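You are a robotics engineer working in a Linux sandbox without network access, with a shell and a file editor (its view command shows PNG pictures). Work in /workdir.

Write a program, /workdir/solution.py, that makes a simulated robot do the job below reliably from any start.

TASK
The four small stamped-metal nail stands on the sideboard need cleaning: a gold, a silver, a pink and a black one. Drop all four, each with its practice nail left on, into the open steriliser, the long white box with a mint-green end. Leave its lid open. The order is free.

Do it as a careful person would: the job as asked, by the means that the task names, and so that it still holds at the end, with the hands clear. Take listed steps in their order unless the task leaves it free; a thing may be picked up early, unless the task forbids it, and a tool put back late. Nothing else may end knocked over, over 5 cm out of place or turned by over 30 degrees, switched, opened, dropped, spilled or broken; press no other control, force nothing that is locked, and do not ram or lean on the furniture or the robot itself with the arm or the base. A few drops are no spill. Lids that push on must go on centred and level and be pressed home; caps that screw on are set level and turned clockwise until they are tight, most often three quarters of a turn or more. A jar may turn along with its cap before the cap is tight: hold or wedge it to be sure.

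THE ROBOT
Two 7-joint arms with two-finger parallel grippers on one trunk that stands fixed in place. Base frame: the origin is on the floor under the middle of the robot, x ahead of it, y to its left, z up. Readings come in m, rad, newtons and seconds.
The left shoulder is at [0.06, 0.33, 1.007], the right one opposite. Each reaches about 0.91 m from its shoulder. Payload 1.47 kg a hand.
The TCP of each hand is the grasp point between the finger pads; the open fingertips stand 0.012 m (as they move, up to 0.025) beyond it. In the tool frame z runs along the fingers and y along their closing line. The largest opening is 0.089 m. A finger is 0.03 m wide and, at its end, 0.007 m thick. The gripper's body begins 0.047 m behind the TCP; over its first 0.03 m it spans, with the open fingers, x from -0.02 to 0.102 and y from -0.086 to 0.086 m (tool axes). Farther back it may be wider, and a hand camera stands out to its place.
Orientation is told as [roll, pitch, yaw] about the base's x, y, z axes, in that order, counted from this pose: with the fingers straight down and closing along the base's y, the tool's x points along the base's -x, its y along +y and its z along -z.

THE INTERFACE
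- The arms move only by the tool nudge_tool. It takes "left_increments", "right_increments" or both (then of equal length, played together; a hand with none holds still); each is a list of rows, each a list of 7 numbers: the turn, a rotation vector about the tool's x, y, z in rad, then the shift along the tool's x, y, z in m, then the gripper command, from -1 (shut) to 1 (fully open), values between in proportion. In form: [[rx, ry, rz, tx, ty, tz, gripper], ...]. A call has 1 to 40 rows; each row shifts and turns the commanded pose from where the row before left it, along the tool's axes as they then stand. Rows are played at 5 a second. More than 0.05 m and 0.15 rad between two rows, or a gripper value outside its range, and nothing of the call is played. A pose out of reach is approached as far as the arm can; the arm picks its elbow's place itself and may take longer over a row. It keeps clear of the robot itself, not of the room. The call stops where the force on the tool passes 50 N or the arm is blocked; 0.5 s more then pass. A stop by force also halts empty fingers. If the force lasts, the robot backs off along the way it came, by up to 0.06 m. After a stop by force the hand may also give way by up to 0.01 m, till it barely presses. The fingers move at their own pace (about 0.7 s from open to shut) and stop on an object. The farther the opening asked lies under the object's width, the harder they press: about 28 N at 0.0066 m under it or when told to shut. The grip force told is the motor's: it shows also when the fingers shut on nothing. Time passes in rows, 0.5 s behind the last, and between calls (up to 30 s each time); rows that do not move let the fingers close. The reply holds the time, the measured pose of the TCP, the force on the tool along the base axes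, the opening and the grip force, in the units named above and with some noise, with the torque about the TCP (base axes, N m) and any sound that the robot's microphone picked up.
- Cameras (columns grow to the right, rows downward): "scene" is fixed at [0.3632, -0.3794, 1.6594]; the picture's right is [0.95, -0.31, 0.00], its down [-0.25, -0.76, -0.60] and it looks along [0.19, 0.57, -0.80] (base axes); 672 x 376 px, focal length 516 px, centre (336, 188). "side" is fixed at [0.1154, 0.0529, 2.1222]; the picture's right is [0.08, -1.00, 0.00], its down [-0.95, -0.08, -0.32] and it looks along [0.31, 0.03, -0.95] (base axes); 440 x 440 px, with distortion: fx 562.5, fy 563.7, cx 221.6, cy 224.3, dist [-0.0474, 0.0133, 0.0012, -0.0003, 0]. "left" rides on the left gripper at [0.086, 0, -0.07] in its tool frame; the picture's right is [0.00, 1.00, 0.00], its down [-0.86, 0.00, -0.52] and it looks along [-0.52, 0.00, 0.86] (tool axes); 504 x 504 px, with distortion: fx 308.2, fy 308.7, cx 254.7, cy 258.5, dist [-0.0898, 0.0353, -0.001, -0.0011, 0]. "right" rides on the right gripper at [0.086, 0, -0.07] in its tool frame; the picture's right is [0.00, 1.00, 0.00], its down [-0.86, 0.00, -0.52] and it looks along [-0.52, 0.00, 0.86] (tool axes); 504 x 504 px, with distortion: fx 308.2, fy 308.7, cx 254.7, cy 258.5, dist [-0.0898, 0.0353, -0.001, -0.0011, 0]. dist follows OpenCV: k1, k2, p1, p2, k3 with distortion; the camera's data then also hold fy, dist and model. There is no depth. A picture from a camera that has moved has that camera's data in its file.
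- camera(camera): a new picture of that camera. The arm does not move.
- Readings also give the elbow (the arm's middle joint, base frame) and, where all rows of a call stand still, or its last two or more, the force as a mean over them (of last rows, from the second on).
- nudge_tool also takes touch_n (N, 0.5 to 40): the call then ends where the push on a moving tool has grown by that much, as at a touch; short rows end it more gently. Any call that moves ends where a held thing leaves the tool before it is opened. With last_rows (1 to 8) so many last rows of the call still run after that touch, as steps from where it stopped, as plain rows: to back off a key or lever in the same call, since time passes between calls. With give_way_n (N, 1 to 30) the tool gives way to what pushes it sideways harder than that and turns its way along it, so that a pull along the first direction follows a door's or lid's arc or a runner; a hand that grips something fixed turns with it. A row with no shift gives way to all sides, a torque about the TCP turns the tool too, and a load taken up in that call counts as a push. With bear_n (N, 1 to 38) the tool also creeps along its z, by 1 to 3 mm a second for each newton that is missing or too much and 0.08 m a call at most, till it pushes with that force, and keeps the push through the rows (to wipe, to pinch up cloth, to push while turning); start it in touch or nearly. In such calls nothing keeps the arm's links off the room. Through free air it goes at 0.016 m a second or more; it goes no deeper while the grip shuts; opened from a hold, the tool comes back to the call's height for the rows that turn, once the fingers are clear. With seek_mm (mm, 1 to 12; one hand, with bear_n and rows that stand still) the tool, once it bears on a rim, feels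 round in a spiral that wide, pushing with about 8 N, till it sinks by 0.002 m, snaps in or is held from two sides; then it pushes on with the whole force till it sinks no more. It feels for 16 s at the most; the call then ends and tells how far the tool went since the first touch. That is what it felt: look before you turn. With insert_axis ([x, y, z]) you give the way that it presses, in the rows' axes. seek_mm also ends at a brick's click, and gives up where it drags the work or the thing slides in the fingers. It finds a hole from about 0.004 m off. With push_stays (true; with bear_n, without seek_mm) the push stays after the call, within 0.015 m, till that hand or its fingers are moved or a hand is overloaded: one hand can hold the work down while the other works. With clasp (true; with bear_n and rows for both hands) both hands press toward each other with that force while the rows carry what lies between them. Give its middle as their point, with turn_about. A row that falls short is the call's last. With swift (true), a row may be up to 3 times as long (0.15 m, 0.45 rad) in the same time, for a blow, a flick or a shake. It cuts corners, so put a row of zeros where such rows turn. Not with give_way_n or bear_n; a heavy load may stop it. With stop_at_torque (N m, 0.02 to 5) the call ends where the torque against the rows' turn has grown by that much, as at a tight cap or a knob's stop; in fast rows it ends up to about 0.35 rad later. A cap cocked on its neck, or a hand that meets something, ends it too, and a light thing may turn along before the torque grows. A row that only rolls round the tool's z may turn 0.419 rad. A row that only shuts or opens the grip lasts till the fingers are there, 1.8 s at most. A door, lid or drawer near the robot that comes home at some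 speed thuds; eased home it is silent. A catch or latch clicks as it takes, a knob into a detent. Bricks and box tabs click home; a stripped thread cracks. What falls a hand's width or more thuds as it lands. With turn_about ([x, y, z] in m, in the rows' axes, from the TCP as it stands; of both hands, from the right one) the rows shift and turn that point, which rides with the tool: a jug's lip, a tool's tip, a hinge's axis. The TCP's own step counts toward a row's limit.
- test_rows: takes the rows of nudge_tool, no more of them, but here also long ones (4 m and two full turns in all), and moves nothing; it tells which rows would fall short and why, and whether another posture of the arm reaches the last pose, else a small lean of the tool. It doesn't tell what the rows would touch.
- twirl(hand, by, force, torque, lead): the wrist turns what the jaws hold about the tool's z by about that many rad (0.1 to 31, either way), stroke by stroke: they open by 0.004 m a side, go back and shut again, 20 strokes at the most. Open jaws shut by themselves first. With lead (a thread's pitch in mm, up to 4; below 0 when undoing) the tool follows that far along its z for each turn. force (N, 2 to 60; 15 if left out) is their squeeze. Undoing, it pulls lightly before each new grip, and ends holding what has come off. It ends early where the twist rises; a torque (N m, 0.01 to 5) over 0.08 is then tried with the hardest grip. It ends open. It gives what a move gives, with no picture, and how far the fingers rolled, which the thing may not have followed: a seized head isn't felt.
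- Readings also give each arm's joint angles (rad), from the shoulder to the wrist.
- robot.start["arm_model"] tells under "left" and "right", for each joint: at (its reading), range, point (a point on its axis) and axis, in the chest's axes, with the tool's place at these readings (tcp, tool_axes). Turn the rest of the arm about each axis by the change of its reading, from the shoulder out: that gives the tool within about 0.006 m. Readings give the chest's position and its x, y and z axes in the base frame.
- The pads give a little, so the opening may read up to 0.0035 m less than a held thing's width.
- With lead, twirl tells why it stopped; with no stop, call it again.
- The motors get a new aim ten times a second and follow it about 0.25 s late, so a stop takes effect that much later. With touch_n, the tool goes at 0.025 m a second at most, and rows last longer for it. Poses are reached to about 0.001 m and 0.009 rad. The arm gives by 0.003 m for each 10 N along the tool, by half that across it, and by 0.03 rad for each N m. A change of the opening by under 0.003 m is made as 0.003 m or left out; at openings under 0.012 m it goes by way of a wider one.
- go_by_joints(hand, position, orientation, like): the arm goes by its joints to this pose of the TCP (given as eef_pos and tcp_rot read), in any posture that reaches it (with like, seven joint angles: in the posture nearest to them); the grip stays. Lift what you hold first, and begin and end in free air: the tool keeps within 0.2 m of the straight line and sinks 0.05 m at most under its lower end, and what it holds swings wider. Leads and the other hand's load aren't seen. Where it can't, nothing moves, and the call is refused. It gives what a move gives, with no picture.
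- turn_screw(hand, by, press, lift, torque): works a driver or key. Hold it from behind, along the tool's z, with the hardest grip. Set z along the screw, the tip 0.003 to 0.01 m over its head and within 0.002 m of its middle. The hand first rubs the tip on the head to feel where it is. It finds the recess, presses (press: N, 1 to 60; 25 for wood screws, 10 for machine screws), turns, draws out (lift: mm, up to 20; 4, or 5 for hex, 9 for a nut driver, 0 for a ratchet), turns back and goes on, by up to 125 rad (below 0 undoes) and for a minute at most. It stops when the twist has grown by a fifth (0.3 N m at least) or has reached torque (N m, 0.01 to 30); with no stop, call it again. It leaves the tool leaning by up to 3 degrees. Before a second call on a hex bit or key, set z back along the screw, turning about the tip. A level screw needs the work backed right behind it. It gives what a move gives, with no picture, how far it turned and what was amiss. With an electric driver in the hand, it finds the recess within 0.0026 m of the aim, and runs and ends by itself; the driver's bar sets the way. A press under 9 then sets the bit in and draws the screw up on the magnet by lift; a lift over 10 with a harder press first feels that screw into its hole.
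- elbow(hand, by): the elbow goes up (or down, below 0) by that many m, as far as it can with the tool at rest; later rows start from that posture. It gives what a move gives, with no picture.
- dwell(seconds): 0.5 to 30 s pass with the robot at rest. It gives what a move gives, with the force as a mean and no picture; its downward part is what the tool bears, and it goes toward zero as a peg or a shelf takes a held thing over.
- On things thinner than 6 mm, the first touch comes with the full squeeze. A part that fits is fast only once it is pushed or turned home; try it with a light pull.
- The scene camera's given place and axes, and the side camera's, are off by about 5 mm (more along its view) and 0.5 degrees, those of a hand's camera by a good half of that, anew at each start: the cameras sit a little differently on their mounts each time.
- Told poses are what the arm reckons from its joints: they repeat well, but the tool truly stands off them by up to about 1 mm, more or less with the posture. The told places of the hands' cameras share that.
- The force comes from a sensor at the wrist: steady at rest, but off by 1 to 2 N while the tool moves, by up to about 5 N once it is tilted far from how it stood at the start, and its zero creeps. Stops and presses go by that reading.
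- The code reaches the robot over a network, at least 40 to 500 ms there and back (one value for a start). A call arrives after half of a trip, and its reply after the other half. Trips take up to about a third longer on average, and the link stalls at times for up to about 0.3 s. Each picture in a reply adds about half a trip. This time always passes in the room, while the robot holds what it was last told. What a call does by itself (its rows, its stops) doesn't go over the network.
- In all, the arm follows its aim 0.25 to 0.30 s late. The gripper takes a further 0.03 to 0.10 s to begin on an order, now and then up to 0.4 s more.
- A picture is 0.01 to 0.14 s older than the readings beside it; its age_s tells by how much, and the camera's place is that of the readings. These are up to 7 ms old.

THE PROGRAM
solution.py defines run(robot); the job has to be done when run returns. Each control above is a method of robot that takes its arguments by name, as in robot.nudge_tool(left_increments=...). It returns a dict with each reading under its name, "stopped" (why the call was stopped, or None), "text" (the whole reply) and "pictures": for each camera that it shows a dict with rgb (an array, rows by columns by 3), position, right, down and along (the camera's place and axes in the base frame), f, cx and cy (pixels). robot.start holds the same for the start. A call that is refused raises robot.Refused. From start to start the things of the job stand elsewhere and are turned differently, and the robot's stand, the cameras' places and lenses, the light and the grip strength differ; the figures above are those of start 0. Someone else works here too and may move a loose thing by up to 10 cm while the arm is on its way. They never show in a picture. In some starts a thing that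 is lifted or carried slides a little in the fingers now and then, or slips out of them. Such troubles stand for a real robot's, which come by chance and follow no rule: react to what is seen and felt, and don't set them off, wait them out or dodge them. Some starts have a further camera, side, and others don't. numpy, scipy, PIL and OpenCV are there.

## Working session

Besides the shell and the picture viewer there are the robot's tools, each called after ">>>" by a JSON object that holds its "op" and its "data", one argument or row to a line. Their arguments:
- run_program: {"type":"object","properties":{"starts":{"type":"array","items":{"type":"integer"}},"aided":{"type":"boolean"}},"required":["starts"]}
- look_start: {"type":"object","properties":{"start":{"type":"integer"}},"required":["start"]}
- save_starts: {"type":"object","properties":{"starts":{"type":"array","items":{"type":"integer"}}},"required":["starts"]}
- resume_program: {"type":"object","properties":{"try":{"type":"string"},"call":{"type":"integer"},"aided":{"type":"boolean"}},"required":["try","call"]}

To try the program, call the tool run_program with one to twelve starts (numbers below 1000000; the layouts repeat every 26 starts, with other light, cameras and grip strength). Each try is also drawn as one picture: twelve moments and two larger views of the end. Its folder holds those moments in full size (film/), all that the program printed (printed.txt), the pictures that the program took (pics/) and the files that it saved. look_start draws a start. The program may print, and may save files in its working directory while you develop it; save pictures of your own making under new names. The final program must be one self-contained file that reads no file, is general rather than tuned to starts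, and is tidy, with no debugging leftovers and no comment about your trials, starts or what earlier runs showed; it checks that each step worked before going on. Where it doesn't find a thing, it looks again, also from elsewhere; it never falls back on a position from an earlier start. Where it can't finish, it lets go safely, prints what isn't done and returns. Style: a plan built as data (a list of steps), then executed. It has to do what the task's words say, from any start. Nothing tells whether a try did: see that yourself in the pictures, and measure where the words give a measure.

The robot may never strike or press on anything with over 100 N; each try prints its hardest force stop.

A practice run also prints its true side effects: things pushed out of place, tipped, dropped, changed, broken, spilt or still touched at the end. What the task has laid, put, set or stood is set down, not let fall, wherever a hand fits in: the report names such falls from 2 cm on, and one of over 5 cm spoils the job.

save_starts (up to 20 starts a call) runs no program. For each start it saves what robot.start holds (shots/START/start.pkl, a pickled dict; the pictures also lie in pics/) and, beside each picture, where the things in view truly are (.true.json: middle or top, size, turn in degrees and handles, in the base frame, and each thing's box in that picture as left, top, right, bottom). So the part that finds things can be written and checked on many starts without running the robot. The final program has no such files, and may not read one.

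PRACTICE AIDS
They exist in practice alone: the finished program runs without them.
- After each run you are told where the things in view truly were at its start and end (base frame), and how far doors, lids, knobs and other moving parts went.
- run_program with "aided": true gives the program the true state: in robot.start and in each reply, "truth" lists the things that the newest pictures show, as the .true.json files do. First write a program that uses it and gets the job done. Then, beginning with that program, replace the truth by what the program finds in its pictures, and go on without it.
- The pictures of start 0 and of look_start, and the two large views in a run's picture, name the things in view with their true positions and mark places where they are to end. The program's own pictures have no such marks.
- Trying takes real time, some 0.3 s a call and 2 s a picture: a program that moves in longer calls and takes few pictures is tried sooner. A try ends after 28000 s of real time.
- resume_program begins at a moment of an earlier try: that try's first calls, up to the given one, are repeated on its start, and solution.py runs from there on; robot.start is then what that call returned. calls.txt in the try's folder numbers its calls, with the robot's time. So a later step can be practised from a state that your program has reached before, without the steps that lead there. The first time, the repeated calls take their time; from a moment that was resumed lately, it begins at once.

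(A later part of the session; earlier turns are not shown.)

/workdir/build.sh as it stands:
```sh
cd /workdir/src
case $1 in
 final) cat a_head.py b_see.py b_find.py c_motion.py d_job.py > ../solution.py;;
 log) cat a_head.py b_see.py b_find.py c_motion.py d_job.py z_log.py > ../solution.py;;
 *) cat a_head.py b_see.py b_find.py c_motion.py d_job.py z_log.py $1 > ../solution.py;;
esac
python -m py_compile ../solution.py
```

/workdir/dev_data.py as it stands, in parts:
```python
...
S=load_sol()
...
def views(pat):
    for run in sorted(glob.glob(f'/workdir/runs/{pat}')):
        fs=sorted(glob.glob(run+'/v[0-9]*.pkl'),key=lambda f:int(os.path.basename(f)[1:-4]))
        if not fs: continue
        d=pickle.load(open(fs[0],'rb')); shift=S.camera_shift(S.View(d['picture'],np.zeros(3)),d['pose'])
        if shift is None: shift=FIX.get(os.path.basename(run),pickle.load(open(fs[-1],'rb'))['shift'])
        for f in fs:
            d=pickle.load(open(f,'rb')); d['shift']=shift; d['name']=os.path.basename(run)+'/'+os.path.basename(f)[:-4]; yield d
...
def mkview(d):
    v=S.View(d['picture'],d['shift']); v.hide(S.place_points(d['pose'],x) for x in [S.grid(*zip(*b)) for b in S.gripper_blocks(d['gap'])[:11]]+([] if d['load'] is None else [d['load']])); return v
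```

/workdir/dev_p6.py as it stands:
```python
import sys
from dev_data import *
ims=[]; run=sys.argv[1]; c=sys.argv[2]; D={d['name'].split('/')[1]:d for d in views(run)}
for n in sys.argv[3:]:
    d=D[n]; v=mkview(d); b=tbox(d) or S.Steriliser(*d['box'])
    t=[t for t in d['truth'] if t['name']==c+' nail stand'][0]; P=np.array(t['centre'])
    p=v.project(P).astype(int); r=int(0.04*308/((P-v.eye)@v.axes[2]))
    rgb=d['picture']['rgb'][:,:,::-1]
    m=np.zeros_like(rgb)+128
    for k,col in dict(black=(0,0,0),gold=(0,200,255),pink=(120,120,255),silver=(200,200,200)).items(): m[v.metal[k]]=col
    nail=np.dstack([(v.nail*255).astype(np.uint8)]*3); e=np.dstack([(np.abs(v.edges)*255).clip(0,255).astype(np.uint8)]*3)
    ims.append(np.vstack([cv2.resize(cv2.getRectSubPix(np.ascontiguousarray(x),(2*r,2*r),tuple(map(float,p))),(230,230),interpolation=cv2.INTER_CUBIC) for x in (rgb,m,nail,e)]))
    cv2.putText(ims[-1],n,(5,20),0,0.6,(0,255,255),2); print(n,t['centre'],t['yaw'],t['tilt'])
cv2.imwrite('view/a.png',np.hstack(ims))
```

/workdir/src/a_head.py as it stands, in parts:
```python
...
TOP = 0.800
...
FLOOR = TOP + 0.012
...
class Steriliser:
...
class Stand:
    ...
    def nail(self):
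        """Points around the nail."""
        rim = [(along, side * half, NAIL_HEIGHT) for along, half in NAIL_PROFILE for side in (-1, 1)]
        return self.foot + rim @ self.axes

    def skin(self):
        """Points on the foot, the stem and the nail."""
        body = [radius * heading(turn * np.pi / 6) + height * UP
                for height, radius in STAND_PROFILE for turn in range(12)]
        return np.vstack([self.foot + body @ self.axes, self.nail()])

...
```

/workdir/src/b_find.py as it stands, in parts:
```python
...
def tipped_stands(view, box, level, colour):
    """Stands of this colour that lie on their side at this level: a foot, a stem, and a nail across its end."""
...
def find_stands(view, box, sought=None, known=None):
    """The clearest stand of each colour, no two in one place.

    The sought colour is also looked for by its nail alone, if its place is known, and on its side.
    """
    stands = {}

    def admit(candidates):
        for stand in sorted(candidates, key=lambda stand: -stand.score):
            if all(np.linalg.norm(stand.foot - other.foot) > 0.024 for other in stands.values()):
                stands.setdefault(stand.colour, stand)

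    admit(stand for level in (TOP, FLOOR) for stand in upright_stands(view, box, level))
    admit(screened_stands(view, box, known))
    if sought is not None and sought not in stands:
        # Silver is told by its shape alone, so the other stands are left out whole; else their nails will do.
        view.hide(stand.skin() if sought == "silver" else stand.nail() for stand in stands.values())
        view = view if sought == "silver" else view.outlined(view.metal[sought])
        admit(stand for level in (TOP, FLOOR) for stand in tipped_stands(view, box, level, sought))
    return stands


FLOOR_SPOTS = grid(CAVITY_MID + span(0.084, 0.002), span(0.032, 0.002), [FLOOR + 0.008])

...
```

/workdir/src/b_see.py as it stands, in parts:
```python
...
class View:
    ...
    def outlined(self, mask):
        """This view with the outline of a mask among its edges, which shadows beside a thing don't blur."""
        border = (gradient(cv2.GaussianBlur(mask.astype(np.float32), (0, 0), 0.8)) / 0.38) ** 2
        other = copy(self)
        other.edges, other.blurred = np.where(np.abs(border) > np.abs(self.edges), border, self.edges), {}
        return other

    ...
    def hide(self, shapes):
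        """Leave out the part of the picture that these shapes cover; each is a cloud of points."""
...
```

>>> {"op": "resume_program", "data": {
  "try": "023_start5",
  "call": 108,
  "aided": true
}}

```text
start 5: the program ran to its end; ended at 437 s after 98 calls; force stops 0; side effects: none; picture: runs/025_start5/film.png
truly, at the start (base frame, m): gold nail stand middle [0.49, -0.03, 0.818], turned -90.0 degrees; tool steriliser middle [0.717, 0.089, 0.834], turned -81.0 degrees; silver nail stand middle [0.49, 0.16, 0.818], turned -90.0 degrees; black nail stand middle [0.49, 0.25, 0.818], turned -90.0 degrees; pink nail stand middle [0.48, 0.07, 0.818], turned 0.0 degrees; disinfectant spray trigger middle [0.55, -0.319, 0.98], turned to -0.0 degrees (shut 0.0, open 20.0); practice nail middle [0.49, -0.03, 0.836], turned -90.0 degrees; practice nail middle [0.48, 0.07, 0.836], turned 0.0 degrees; ash polish bottle middle [0.7, -0.098, 1.334], turned -86.0 degrees; practice nail middle [0.49, 0.25, 0.836], turned -90.0 degrees; practice nail middle [0.49, 0.16, 0.836], turned -90.0 degrees; disinfectant spray middle [0.55, -0.35, 0.912], turned -90.0 degrees; sand polish bottle middle [0.708, -0.166, 1.334], turned -77.0 degrees; cocoa polish bottle middle [0.716, -0.03, 1.334], turned -95.0 degrees; lemon polish bottle middle [0.708, 0.038, 1.334], turned -104.0 degrees; sky polish bottle middle [0.7, 0.106, 1.334], turned -77.0 degrees
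truly, at the end (base frame, m): gold nail stand middle [0.69, 0.184, 0.83], turned -113.0 degrees; tool steriliser middle [0.717, 0.089, 0.834], turned -81.0 degrees; silver nail stand middle [0.708, 0.094, 0.83], turned -170.0 degrees; black nail stand middle [0.716, 0.052, 0.83], turned -171.0 degrees; pink nail stand middle [0.697, 0.134, 0.823], turned -25.0 degrees; disinfectant spray trigger middle [0.55, -0.319, 0.98], turned to -0.0 degrees (shut 0.0, open 20.0); ash polish bottle middle [0.7, -0.098, 1.334], turned -86.0 degrees; cocoa polish bottle middle [0.716, -0.03, 1.334], turned -95.0 degrees; lemon polish bottle middle [0.708, 0.038, 1.334], turned -104.0 degrees; sand polish bottle middle [0.708, -0.166, 1.334], turned -77.0 degrees; sky polish bottle middle [0.7, 0.106, 1.334], turned -77.0 degrees; disinfectant spray middle [0.55, -0.35, 0.912], turned -90.0 degrees; cocoa brush cap middle [0.716, -0.03, 1.349], turned -95.0 degrees; steriliser start button middle [0.713, -0.024, 0.868], slid to -0.0 (shut 0.0, open 0.002); practice nail middle [0.716, 0.052, 0.848], turned -171.0 degrees; practice nail middle [0.708, 0.094, 0.848], turned -170.0 degrees
truly, parts that move: disinfectant spray trigger turns from 0 (shut) to 20 (open) degrees: -0 at the start, -0 to -0 on the way, -0 at the end; steriliser start button slides from 0 (shut) to 2 (open) mm: -0 at the start, -0 to -0 on the way, -0 at the end; steriliser lid turns from 0 (shut) to 105 (open) degrees: 105 at the start, 105 to 105 on the way, 105 at the end; left sideboard door turns from 0 (shut) to 108 (open) degrees: 0 at the start, 0 to 0 on the way, 0 at the end; top sideboard drawer slides from 0 (shut) to 308 (open) mm: 0 at the start, 0 to 0 on the way, 0 at the end
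Trying again: the pink stand does not stay in one place.
All four stands are in the steriliser, with their nails on.
max elbow y 0.3019 cpu 30.7
```

```bash
cd /workdir && cut -c1-200 runs/025_start5/log.txt | sed 's/elb \[.*\] q \[[^]]*\]//' | sed -n 1,130p
```

```text
227.6 [0.5712, 0.1056, 0.9302] [0.002, 0.001, 0.875] F[0.4, -0.2, -0.2] gap 0.0158 0.0 j7 -1.81   []
230.6 [0.4301, 0.0007, 1.12] [-0.002, 0.004, 0.564] F[0.6, 0.0, -0.2] gap 0.0889 0.1 j7 -1.831   []
232.4 [0.4004, -0.0502, 1.12] [0.002, -0.3, 0.899] F[0.5, -0.2, 0.0] gap 0.0889 0.1 j7 -1.218   []
234.2 [0.3998, -0.0499, 1.1204] [0.002, -0.3, 0.899] F[0.6, -0.2, 0.0] gap 0.0889 0.0 j7 -1.218   []
look 1
237.2 [0.3998, -0.0499, 1.1204] [0.0, -0.3, 0.899] F[0.6, -0.3, 0.0] gap 0.0158 0.1 j7 -1.218   []
239.0 [0.3998, -0.0499, 1.1204] [0.0, -0.3, 0.899] F[0.7, -0.4, 0.1] gap 0.0158 0.1 j7 -1.218   []
look 2
   box [  0.7157   0.0849 -80.2185] gold[ 0.4888 -0.0324  0.8   ]a270s1.83 clutter 0
look 3
   box [  0.7157   0.0849 -80.2185] gold[ 0.4888 -0.032   0.8   ]a270s1.85 clutter 0
244.2 [0.3997, -0.0499, 1.1192] [0.0, -0.3, 0.899] F[0.5, -0.2, 0.1] gap 0.0158 0.0 j7 -1.218   []
look 4
   box [  0.7152   0.0849 -80.2185] gold[ 0.4888 -0.032   0.8   ]a270s1.82 clutter 0
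248.3 [0.4008, -0.0501, 0.9302] [-0.003, -0.004, 0.901] F[0.4, 0.0, 0.0] gap 0.0158 0.1 j7 -1.339   []
251.7 [0.7103, 0.115, 0.9284] [-0.002, -0.003, 0.171] F[0.2, 0.0, -0.2] gap 0.0158 0.0 j7 -2.559   []
look 5
   box [  0.7167   0.0864 -80.4477] black[0.7144 0.052  0.812 ]a190s1.93 silver[0.7064 0.0932 0.812 ]a190s1.72 clutter 0
254.3 [0.7108, 0.1151, 0.9303] [-0.014, -0.021, 0.171] F[0.4, 0.1, -0.2] gap 0.0158 0.1 j7 -2.557   []
look 6
   box [  0.7162   0.0864 -80.4477] black[0.7144 0.052  0.812 ]a190s1.94 silver[0.7064 0.0932 0.812 ]a190s1.70 clutter 0
look 7
   box [  0.7162   0.0864 -80.4477] black[0.7144 0.052  0.812 ]a190s1.94 silver[0.7064 0.0932 0.812 ]a190s1.71 clutter 0
259.6 [0.3996, -0.0495, 0.9303] [0.001, -0.003, 0.899] F[0.4, 0.0, 0.0] gap 0.0158 0.2 j7 -1.342   []
262.2 [0.4008, -0.0493, 1.1201] [-0.002, -0.297, 0.9] F[0.1, -0.1, 0.1] gap 0.0158 0.1 j7 -1.222   []
look 8
   box [  0.7152   0.0849 -80.2185] gold[ 0.4888 -0.032   0.8   ]a270s1.85 clutter 0
266.7 [0.4008, -0.0488, 0.9293] [-0.002, 0.0, 0.9] F[0.3, 0.2, -0.2] gap 0.0158 0.0 j7 -1.344   []
270.1 [0.7104, 0.1135, 0.9296] [-0.005, -0.003, 0.166] F[0.4, -0.2, 0.0] gap 0.0158 0.2 j7 -2.562   []
look 9
   box [  0.7167   0.0864 -80.6768] black[0.7144 0.052  0.812 ]a190s1.94 silver[0.7064 0.0932 0.812 ]a190s1.73 clutter 0
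273.1 [0.7202, 0.0549, 0.9298] [-0.066, -0.11, 0.176] F[0.4, 0.2, -0.1] gap 0.0158 0.2 j7 -2.47   []
look 10
   box [  0.7162   0.0869 -81.0206] black[0.7144 0.052  0.812 ]a190s1.97 silver[0.7064 0.0936 0.812 ]a190s1.71 clutter 0
276.7 [0.6997, 0.1732, 0.9303] [-0.005, -0.005, 0.213] F[0.3, -0.1, -0.2] gap 0.0158 0.1 j7 -2.599   []
look 11
   box [  0.7162   0.0869 -81.0206] black[0.7144 0.0524 0.812 ]a190s2.06 silver[0.7064 0.0932 0.812 ]a190s1.76 clutter 0
281.1 [0.4298, 0.0003, 0.9298] [0.004, 0.002, 0.298] F[0.3, -0.1, -0.1] gap 0.0158 0.1 j7 -2.059   []
283.7 [0.43, 0.0001, 1.1206] [0.0, -0.302, 0.295] F[0.4, -0.1, -0.2] gap 0.0158 0.0 j7 -1.97   []
look 12
   box [  0.7137   0.0859 -79.8747] gold[ 0.4884 -0.0316  0.8   ]a270s1.75 pink[0.5655 0.1034 0.8163]a59s1.98LYING clutter 0
288.3 [0.4292, 0.0, 0.929] [0.0, 0.0, 0.3] F[0.2, 0.2, 0.2] gap 0.05 0.1 j7 -2.059   []
291.1 [0.5684, 0.1067, 0.93] [0.005, 0.004, 1.039] F[0.2, -0.2, -0.2] gap 0.05 0.0 j7 -1.627   []
look 13
   box None pink[0.5657 0.1027 0.8163]a62s2.03LYING clutter 0
295.0 [0.5668, 0.1057, 0.8849] [-0.004, 0.0, 1.077] F[0.5, 0.0, 0.1] gap 0.05 0.0 j7 -1.573   []
look 14
   box None pink[0.5704 0.114  0.8   ]a335s1.41 clutter 0
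298.2 [0.5677, 0.1058, 0.9304] [-0.004, 0.0, 1.077] F[0.4, 0.0, -0.3] gap 0.04 0.2 j7 -1.585   []
301.4 [0.5703, 0.1142, 0.9304] [0.002, -0.002, 0.086] F[0.4, -0.1, 0.0] gap 0.04 0.0 j7 -2.557   []
look 15
   box [  0.7137   0.0859 -79.8747] pink[0.5659 0.1031 0.8163]a64s2.27LYING clutter 0
306.1 [0.5673, 0.1062, 0.9298] [0.001, -0.002, 0.817] F[0.5, 0.1, 0.0] gap 0.05 0.1 j7 -1.833   []
look 16
   box [  0.7137   0.0859 -79.8747] pink[0.5657 0.1027 0.8163]a62s2.09LYING clutter 0
310.2 [0.5674, 0.1061, 0.885] [0.003, 0.004, 0.778] F[0.4, 0.0, 0.1] gap 0.05 0.1 j7 -1.859   []
look 17
   box None pink[0.5704 0.1144 0.8   ]a330s1.16 clutter 0
313.3 [0.5703, 0.1146, 0.885] [-0.004, -0.002, 0.787] F[0.5, -0.3, -0.1] gap 0.04 0.1 j7 -1.866   []
look 18
   box [  0.7137   0.0859 -79.8747] pink[0.5657 0.1027 0.8163]a62s1.91LYING clutter 0
316.8 [0.5669, 0.1055, 0.8847] [-0.003, -0.002, 0.777] F[0.5, 0.1, 0.0] gap 0.05 0.1 j7 -1.857   []
318.3 [0.567, 0.1057, 0.8847] [-0.003, -0.002, 0.777] F[0.5, 0.0, 0.1] gap 0.05 0.0 j7 -1.857   []
320.3 [0.5679, 0.1058, 0.9308] [0.002, 0.002, 0.777] F[0.4, 0.0, -0.2] gap 0.05 0.1 j7 -1.873   []
look 19
   box None pink[0.5657 0.1027 0.8163]a62s2.12LYING clutter 0
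324.9 [0.5671, 0.1058, 0.9296] [-0.002, 0.0, 1.075] F[0.1, 0.0, -0.2] gap 0.05 0.0 j7 -1.583   []
look 20
   box [  0.7137   0.0859 -79.8747] pink[0.5663 0.1024 0.8163]a63s2.06LYING clutter 0
329.0 [0.5681, 0.1061, 0.8848] [0.002, 0.002, 1.093] F[0.3, 0.2, 0.0] gap 0.05 0.1 j7 -1.553   []
look 21
   box None pink[0.5696 0.1144 0.8   ]a330s1.39 clutter 0
332.3 [0.5684, 0.1058, 0.9304] [0.0, 0.002, 1.093] F[0.2, 0.2, -0.3] gap 0.04 0.1 j7 -1.566   []
336.1 [0.5692, 0.114, 0.9299] [-0.002, 0.002, 2.623] F[0.3, 0.0, 0.1] gap 0.04 0.0 j7 -0.093   []
look 22
   box None pink[0.5665 0.1034 0.8163]a59s2.18LYING clutter 0
340.9 [0.5686, 0.1074, 0.9301] [-0.002, 0.0, -2.403] F[0.5, 0.1, 0.0] gap 0.05 0.0 j7 1.141   []
look 23
   box [  0.7137   0.0859 -79.8747] silver[0.7072 0.094  0.812 ]a200s1.68 gold[ 0.4908 -0.028   0.8   ]a270s1.55 pink[0.5671 0.105  0.8163]a61s1.83LYING clutter 0
344.4 [0.569, 0.1081, 0.885] [-0.002, -0.002, -2.388] F[0.3, 0.0, 0.2] gap 0.05 0.1 j7 1.136   []
look 24
   box None pink[0.5677 0.1047 0.8163]a62s1.98LYING clutter 0
347.5 [0.5692, 0.1081, 0.873] [-0.002, 0.0, -2.365] F[0.2, 0.0, 0.1] gap 0.05 0.0 j7 1.157   []
350.6 [0.5695, 0.1082, 0.8301] [0.002, 0.002, -2.365] F[0.9, -0.3, 0.6] gap 0.05 0.1 j7 1.152   []
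352.6 [0.5696, 0.1081, 0.8303] [0.005, 0.003, -2.365] F[0.1, -0.1, -0.1] gap 0.031 21.7 j7 1.154   []
354.9 [0.5699, 0.1078, 0.93] [0.005, 0.003, -2.365] F[0.1, 0.2, -0.7] gap 0.031 21.5 j7 1.166   []
361.9 [0.6202, 0.0995, 0.93] [-0.002, 0.002, 0.174] F[0.1, 0.2, -0.5] gap 0.031 21.7 j7 -2.436   []
look 25
   box [  0.7142   0.0869 -79.8747]  clutter 0
365.6 [0.7008, 0.1451, 0.9302] [0.002, 0.0, 0.676] F[-0.2, 0.1, -0.5] gap 0.031 21.4 j7 -2.084   []
look 26
   box [  0.7142   0.0869 -79.8747] black[0.7148 0.0516 0.812 ]a190s1.96 silver[0.7064 0.0932 0.812 ]a190s1.74 clutter 0
369.0 [0.7007, 0.1459, 0.9216] [0.002, 0.0, 0.681] F[0.0, -0.2, -0.3] gap 0.031 21.3 j7 -2.079   []
373.6 [0.7006, 0.1457, 0.8511] [-0.002, -0.004, 0.672] F[0.2, 0.1, -0.3] gap 0.031 21.4 j7 -2.07   []
375.6 [0.7006, 0.1455, 0.8515] [-0.004, -0.004, 0.672] F[0.1, 0.1, 0.2] gap 0.041 0.0 j7 -2.07   []
377.5 [0.7011, 0.1453, 0.9299] [-0.004, -0.004, 0.671] F[0.0, 0.0, -0.3] gap 0.041 0.1 j7 -2.087   []
379.9 [0.7088, 0.116, 0.9302] [-0.005, -0.002, 0.182] F[0.1, 0.1, -0.2] gap 0.041 0.1 j7 -2.525   []
look 27
   box [  0.7162   0.0864 -80.4477] black[0.7144 0.052  0.812 ]a190s1.94 silver[0.7064 0.0932 0.812 ]a190s1.68 pink[0.7046 0.1491 0.8283]a241s1.82LYING clutter 9
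385.1 [0.4907, -0.028, 0.9293] [-0.005, -0.003, 1.571] F[-0.1, 0.0, -0.3] gap 0.041 0.0 j7 -0.794   []
look 28
   box None gold[ 0.4896 -0.0316  0.8   ]a270s1.93 clutter 9
388.4 [0.4903, -0.0314, 0.8847] [-0.002, 0.005, 1.571] F[0.1, 0.1, 0.1] gap 0.041 0.0 j7 -0.78   []
look 29
   box None gold[ 0.4896 -0.0316  0.8   ]a270s1.95 clutter 9
391.2 [0.489, -0.0311, 0.8734] [0.005, -0.005, 1.571] F[0.1, 0.2, -0.1] gap 0.041 0.1 j7 -0.771   []
394.0 [0.4897, -0.0322, 0.8392] [0.0, 0.004, 1.571] F[0.2, 0.0, 0.1] gap 0.041 0.0 j7 -0.761   []
396.2 [0.4898, -0.0322, 0.8396] [0.0, 0.005, 1.571] F[0.4, 0.1, 0.2] gap 0.0112 22.5 j7 -0.761   []
398.6 [0.4896, -0.0321, 0.9302] [0.0, 0.005, 1.571] F[0.2, 0.1, -0.3] gap 0.0112 21.7 j7 -0.792   []
402.4 [0.623, 0.1001, 0.9299] [0.004, -0.002, 0.169] F[0.1, 0.1, -0.5] gap 0.0112 22.3 j7 -2.456   []
look 30
   box [  0.7147   0.0869 -79.8747]  clutter 9
406.7 [0.69, 0.1821, 0.9306] [-0.002, -0.002, 1.176] F[0.1, 0.0, 0.0] gap 0.0112 22.5 j7 -1.672   []
look 31
   box [  0.7147   0.0869 -79.8747] silver[0.7068 0.0928 0.812 ]a190s1.88 black[0.7152 0.0516 0.812 ]a185s1.86 clutter 9
409.8 [0.6889, 0.183, 0.9214] [0.0, -0.002, 1.176] F[0.3, 0.0, -0.3] gap 0.0112 21.7 j7 -1.67   []
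414.8 [0.6883, 0.1823, 0.8516] [0.0, 0.009, 1.177] F[0.2, 0.1, 0.1] gap 0.0112 21.4 j7 -1.665  stopped in row 18 (left hand): the force on the tool cha
416.7 [0.6883, 0.1822, 0.8516] [0.0, 0.009, 1.177] F[0.3, 0.0, 0.0] gap 0.0212 0.1 j7 -1.665   []
418.7 [0.6887, 0.1818, 0.9297] [0.0, 0.009, 1.177] F[0.1, 0.2, -0.1] gap 0.0212 0.0 j7 -1.672   []
421.9 [0.7094, 0.1163, 0.93] [-0.002, -0.005, 0.174] F[0.2, 0.0, 0.1] gap 0.0212 0.0 j7 -2.538   []
look 32
   box [  0.7162   0.0864 -80.4477] black[0.7144 0.052  0.812 ]a190s1.92 gold[0.688  0.1832 0.812 ]a250s1.81 silver[0.7064 0.0932 0.812 ]a190s1.62 clutter 200
424.8 [0.7108, 0.1155, 0.9299] [-0.011, -0.024, 0.166] F[0.1, 0.2, -0.1] gap 0.0212 0.1 j7 -2.541   []
look 33
   box [  0.7162   0.0864 -80.4477] black[0.7144 0.052  0.812 ]a190s1.95 gold[0.6884 0.1836 0.812 ]a250s1.72 silver[0.7064 0.0932 0.812 ]a190s1.70 clutter 206
look 34
   box [  0.716    0.0867 -80.6562] black[0.7144 0.052  0.812 ]a190s1.97 gold[0.688  0.1836 0.812 ]a250s1.76 silver[0.7064 0.0932 0.812 ]a190s1.67 pink[0.7038 0.1501 0.8283]a245s1.86LYING clutter 207
429.6 [0.7111, 0.1155, 0.9299] [-0.007, -0.017, 0.165] F[0.3, -0.2, 0.1] gap 0.0212 0.1 j7 -2.545   []
look 35
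   box [  0.7165   0.0867 -80.427 ] black[0.7144 0.0524 0.812 ]a190s1.93 gold[0.6884 0.1836 0.812 ]a250s1.75 silver[0.7064 0.0936 0.812 ]a190s1.71 pink[0.7028 0.1481 0.8283]a245s1.81LYING clutter 206
```

View /workdir/runs/025_start5/film.png

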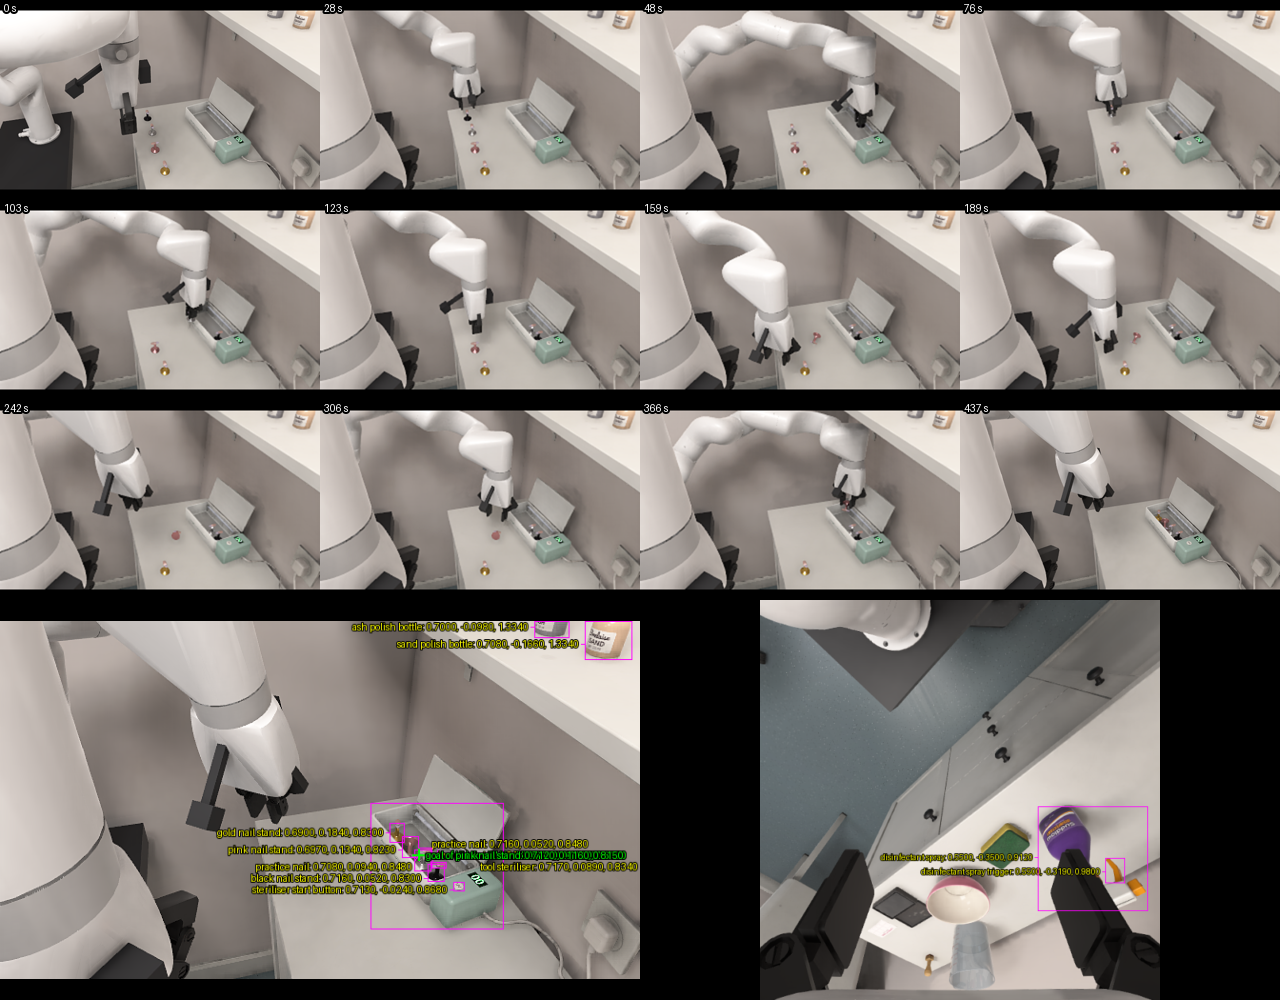

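```bash
cd /workdir && python - <<'E'
p='src/b_find.py'; s=open(p).read()
old=s[s.index("    if sought is not None and sought not in stands:"):s.index("    return stands\n\n\nFLOOR_SPOTS")]
new='''    if sought is not None and (sought not in stands or known is not None and not known.upright):
        rivals = [stands.pop(sought)] if sought in stands else []
        # Silver is told by its shape alone, so the other stands are left out whole; else their nails will do.
        view.hide(stand.skin() if sought == "silver" else stand.nail() for stand in stands.values())
        view = view if sought == "silver" else view.outlined(view.metal[sought])
        admit(rivals + [stand for level in (TOP, FLOOR) for stand in tipped_stands(view, box, level, sought)])
'''
s=s.replace(old,new); open(p,'w').write(s)
E
sh build.sh log; cat dev_ly.py; export OMP_NUM_THREADS=1; python dev_p6.py 012_start34 pink v14 2>&1 | tail -5
```

```text
import sys,time,collections
from dev_data import *
from multiprocessing import Pool
cv2.setNumThreads(1)
def one(d):
    b=tbox(d) or (S.Steriliser(*d['box']) if d['box'] else None); out=[]
    if b is None: return out
    if not d['truth']: 
        v=mkview(d); b=S.find_steriliser(v,b) or b
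    v=mkview(d); up=S.find_stands(v,b)
    L={t['name'].split()[0]:t for t in d['truth'] if t['name'].endswith('stand') and t['tilt']>20 and t['centre'][2]<0.84}
    for c in S.COLOURS:
        if c in up and c not in L: continue
        st=S.find_stands(mkview(d),b,c).get(c); t=L.get(c)
        vis=t is not None and v.in_sight(np.array(t['centre'])+S.grid(*[[-0.008,0.008]]*3),b).mean()>0.8
        if st is None: out.append(('M' if vis else 'none',d['name'],c)); continue
        e=np.linalg.norm(st.foot+0.018*st.axis-t['centre'])*1000 if t else 999
        out.append(('T' if e<8 and not st.upright else 'F',d['name'],c,st.upright,round(st.score,2),round(e,1),st.foot.round(3)))
    return out
R=[x for r in Pool(2).map(one,[d for pat in sys.argv[1:] for d in views(pat) if int(d['name'].split('/v')[1])<=(45 if d['name'][:3] in ('017','020') else 66)]) for x in r]
print(collections.Counter(r[0] for r in R))
for r in [r for r in R if r[0] in 'MF'][:45]: print(*r)
v14 [0.5, 0.155, 0.818] -4.0 0
```

>>> {"op": "resume_program", "data": {
  "try": "023_start5",
  "call": 108,
  "aided": true
}}

```text
start 5: the program ran to its end; ended at 385 s after 76 calls; force stops 0; side effects: none; picture: runs/026_start5/film.png
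truly, at the start (base frame, m): gold nail stand middle [0.49, -0.03, 0.818], turned -90.0 degrees; tool steriliser middle [0.717, 0.089, 0.834], turned -81.0 degrees; silver nail stand middle [0.49, 0.16, 0.818], turned -90.0 degrees; black nail stand middle [0.49, 0.25, 0.818], turned -90.0 degrees; pink nail stand middle [0.48, 0.07, 0.818], turned 0.0 degrees; disinfectant spray trigger middle [0.55, -0.319, 0.98], turned to -0.0 degrees (shut 0.0, open 20.0); practice nail middle [0.49, -0.03, 0.836], turned -90.0 degrees; practice nail middle [0.48, 0.07, 0.836], turned 0.0 degrees; ash polish bottle middle [0.7, -0.098, 1.334], turned -86.0 degrees; practice nail middle [0.49, 0.25, 0.836], turned -90.0 degrees; practice nail middle [0.49, 0.16, 0.836], turned -90.0 degrees; disinfectant spray middle [0.55, -0.35, 0.912], turned -90.0 degrees; sand polish bottle middle [0.708, -0.166, 1.334], turned -77.0 degrees; cocoa polish bottle middle [0.716, -0.03, 1.334], turned -95.0 degrees; lemon polish bottle middle [0.708, 0.038, 1.334], turned -104.0 degrees; sky polish bottle middle [0.7, 0.106, 1.334], turned -77.0 degrees
truly, at the end (base frame, m): gold nail stand middle [0.692, 0.178, 0.83], turned -167.0 degrees; tool steriliser middle [0.717, 0.089, 0.834], turned -81.0 degrees; silver nail stand middle [0.708, 0.094, 0.83], turned -170.0 degrees; black nail stand middle [0.716, 0.052, 0.83], turned -171.0 degrees; pink nail stand middle [0.709, 0.139, 0.823], turned 99.0 degrees; disinfectant spray trigger middle [0.55, -0.319, 0.98], turned to -0.0 degrees (shut 0.0, open 20.0); ash polish bottle middle [0.7, -0.098, 1.334], turned -86.0 degrees; cocoa polish bottle middle [0.716, -0.03, 1.334], turned -95.0 degrees; lemon polish bottle middle [0.708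, 0.038, 1.334], turned -104.0 degrees; sand polish bottle middle [0.708, -0.166, 1.334], turned -77.0 degrees; sky polish bottle middle [0.7, 0.106, 1.334], turned -77.0 degrees; disinfectant spray middle [0.55, -0.35, 0.912], turned -90.0 degrees; cocoa brush cap middle [0.716, -0.03, 1.349], turned -95.0 degrees; steriliser start button middle [0.713, -0.024, 0.868], slid to -0.0 (shut 0.0, open 0.002); practice nail middle [0.716, 0.052, 0.848], turned -171.0 degrees; practice nail middle [0.708, 0.094, 0.848], turned -170.0 degrees
truly, parts that move: disinfectant spray trigger turns from 0 (shut) to 20 (open) degrees: -0 at the start, -0 to -0 on the way, -0 at the end; steriliser start button slides from 0 (shut) to 2 (open) mm: -0 at the start, -0 to -0 on the way, -0 at the end; steriliser lid turns from 0 (shut) to 105 (open) degrees: 105 at the start, 105 to 105 on the way, 105 at the end; left sideboard door turns from 0 (shut) to 108 (open) degrees: 0 at the start, 0 to 0 on the way, 0 at the end; top sideboard drawer slides from 0 (shut) to 308 (open) mm: 0 at the start, 0 to 0 on the way, 0 at the end
All four stands are in the steriliser, with their nails on.
max elbow y 0.3061 cpu 19.3
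```

View /workdir/view/a.png

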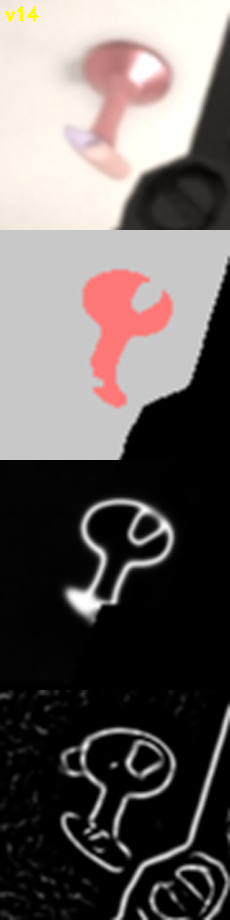

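```bash
cd /workdir && grep -n -A1 -B2 "look 1[2-6]$" runs/012_start34/log.txt | cut -c1-200; cat dev_data.py | head -50
```

```text
82-   box [  0.6964   0.1909 -75.479 ] 
83-170.1 [0.556, -0.0078, 0.9285] [0.003, -0.009, 0.396] F[-0.1, 0.3, 0.3] gap 0.0304 0.0 j7 -2.398 elb [0.1682, 0.1631, 1.2281]  []
84:look 12
85-   box [  0.6964   0.1909 -75.479 ] 
86-173.4 [0.5562, -0.0081, 0.8852] [0.002, 0.005, 0.405] F[-0.1, 0.2, 0.3] gap 0.0304 0.1 j7 -2.414 elb [0.175, 0.156, 1.219]  []
87:look 13
88-   box None 
89-176.7 [0.5559, -0.0079, 0.9304] [0.0, 0.003, 0.403] F[-0.2, 0.3, 0.0] gap 0.0304 0.1 j7 -2.398 elb [0.1699, 0.164, 1.2289]  []
90-181.4 [0.5559, -0.0076, 0.93] [0.003, 0.003, 2.602] F[0.0, 0.1, 0.0] gap 0.0304 0.1 j7 -0.358 elb [0.149, 0.1198, 1.1992]  []
91:look 14
92-   box None 
import pickle,glob,os,numpy as np,cv2,sys,types
def load_sol(parts=('a_head','b_see','b_find','c_motion')):
    m=types.ModuleType('sol'); sys.modules['sol']=m
    exec(compile(''.join(open(f'/workdir/src/{p}.py').read() for p in parts if os.path.exists(f'/workdir/src/{p}.py')),'sol','exec'),m.__dict__); return m
S=load_sol()
FIX={'007_start5':np.array([-0.0006,-0.0017,0.0011]),'007_start2':np.array([-0.0017,-0.0028,-0.0026])}
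def views(pat):
    for run in sorted(glob.glob(f'/workdir/runs/{pat}')):
        fs=sorted(glob.glob(run+'/v[0-9]*.pkl'),key=lambda f:int(os.path.basename(f)[1:-4]))
        if not fs: continue
        d=pickle.load(open(fs[0],'rb')); shift=S.camera_shift(S.View(d['picture'],np.zeros(3)),d['pose'])
        if shift is None: shift=FIX.get(os.path.basename(run),pickle.load(open(fs[-1],'rb'))['shift'])
        for f in fs:
            d=pickle.load(open(f,'rb')); d['shift']=shift; d['name']=os.path.basename(run)+'/'+os.path.basename(f)[:-4]; yield d
def tbox(d):
    for t in d['truth']:
        if t['name']=='tool steriliser': return S.Steriliser(*t['centre'][:2],np.radians(t['yaw']))
def mkview(d):
    v=S.View(d['picture'],d['shift']); v.hide(S.place_points(d['pose'],x) for x in [S.grid(*zip(*b)) for b in S.gripper_blocks(d['gap'])[:11]]+([] if d['load'] is None else [d['load']])); return v
```

```bash
cd /workdir && cat > dev_rv.py <<'E'
import sys,collections
from dev_data import *
from multiprocessing import Pool
cv2.setNumThreads(1)
def one(d):
    b=(S.Steriliser(*d['box']) if d['box'] else None); out=[]
    if b is None or d['load'] is not None or d['pose'][2]>0.95: return out
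    up=S.find_stands(mkview(d),b)
    for c,st in up.items():
        if np.linalg.norm(st.foot[:2]-d['pose'][:2])>0.03: continue
        fake=S.Stand(c,st.foot,np.array([1,0,-0.3]),0.)
        r=S.find_stands(mkview(d),b,c,fake).get(c)
        out.append(('ok' if r is not None and r.upright else 'BAD',d['name'],c,round(st.score,2),None if r is None else round(r.score,2)))
    return out
R=[x for r in Pool(2).map(one,[d for pat in sys.argv[1:] for d in views(pat)]) for x in r]
print(collections.Counter(r[0] for r in R)); print(np.percentile([r[3] for r in R],[0,1,5,50]))
for r in [r for r in R if r[0]!='ok'][:45]: print(*r)
E
export OMP_NUM_THREADS=1; time python dev_rv.py '016_*' '015_*' '014_*'
```

```text
Counter({'ok': 159})
[1.56   1.6516 1.68   1.89  ]
real	0m54.228s
user	1m38.684s
sys	0m1.416s
```

```bash
cd /workdir && sh build.sh final && awk 'length>120{print FILENAME": "FNR": "length}' solution.py; python -m pyflakes solution.py 2>&1 | head; python - <<'E'
import re,ast
s=open('/workdir/solution.py').read()
t=ast.parse(s)
names=set()
for n in ast.walk(t):
    if isinstance(n,(ast.FunctionDef,ast.ClassDef)): names.add(n.name)
for n in t.body:
    if isinstance(n,ast.Assign):
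        for x in ast.walk(n.targets[0]):
            if isinstance(x,ast.Name): names.add(x.id)
    if isinstance(n,(ast.Import,ast.ImportFrom)):
        for a in n.names: names.add(a.asname or a.name)
for k in sorted(names):
    if len(re.findall(r'\b'+k+r'\b',s))<2: print('unused',k)
E
wc -l solution.py; grep -n -i "start\b\|trial\|debug\|pickle\|open(" solution.py; grep -n -B3 "^# -----" solution.py | head -60
```

```text
python3.13: No module named pyflakes
1115 solution.py
644:        self.reading = robot.start
646:        self.shoulder = np.add(robot.start["chest position"], robot.start["arm_model"][side]["point"][0])
704:        start = self.pose
705:        change = goal - start
710:        poses = start + np.outer(np.concatenate([[0], np.cumsum(speeds)]) / speeds.sum(), change)
731:        start = self.pose
732:        self.move(np.array([*point, start[3] + self.bearing(point) - self.bearing(start), 0, 0]))
770:def line_clearance(start, goal, points, obstacles):
771:    count = int(max(np.linalg.norm(goal[:3] - start[:3]) / 0.008, abs(goal[3] - start[3]) / 0.08)) + 2
772:    return clearance(np.linspace(start, goal, count), points, obstacles).min()
836:    start = hand.pose
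837:    head, tail = [start], [goal]
838:    if start[2] > TRAVEL_Z + 0.03 and goal[2] < TRAVEL_Z + 0.03:
839:        head.append(hand.pose_at(np.array([min(start[0], FRONT_X), start[1], TRAVEL_Z]), start[3]))
840:    if goal[2] > TRAVEL_Z + 0.03 and start[2] < TRAVEL_Z + 0.03:
1055:        """Bring one stand into the steriliser and see it there; start afresh after a setback."""
109-    return np.arange(-round(half / step), round(half / step) + 1) * step
110-
111-
112:# ---------------------------------------------------------------- the things and their shapes
--
242-    return np.vstack(points)
243-
244-
245:# ---------------------------------------------------------------- seeing
--
412-    eye = tips.mean(axis=0) - rays.mean(axis=0) * (across @ across) / ((rays[1] - rays[0]) @ across)
413-    shift = view.axes @ (eye - view.eye)
414-    return shift if np.linalg.norm(shift) < 0.018 and abs(found[0][1] - found[1][1]) < 5 else None
415:# ---------------------------------------------------------------- finding the things
--
617-    return view.in_sight(spots, box, margin=0.005), busy
618-
619-
620:# ---------------------------------------------------------------- moving a hand
--
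759-        raise Setback(f"the fingers stay at an opening of {self.gap:.3f} m")
760-
761-
762:# ---------------------------------------------------------------- choosing poses and ways
--
859-    return (head + detours[int(np.argmax(rooms))] + tail)[1:]
860-
861-
862:# ---------------------------------------------------------------- the steps of the job
```

```bash
cd /workdir && printf '\n\n' >> src/b_see.py && sh build.sh final && sed -n 410,420p solution.py && cp solution.py final_v1.py
```

```text
    rays = view.rays(found)
    across = tips[1] - tips[0]
    eye = tips.mean(axis=0) - rays.mean(axis=0) * (across @ across) / ((rays[1] - rays[0]) @ across)
    shift = view.axes @ (eye - view.eye)
    return shift if np.linalg.norm(shift) < 0.018 and abs(found[0][1] - found[1][1]) < 5 else None


# ---------------------------------------------------------------- finding the things

def on_lid(u, up):
    return u, HINGE_V + up * np.sin(LID_LEAN), RIM + up * np.cos(LID_LEAN)
```

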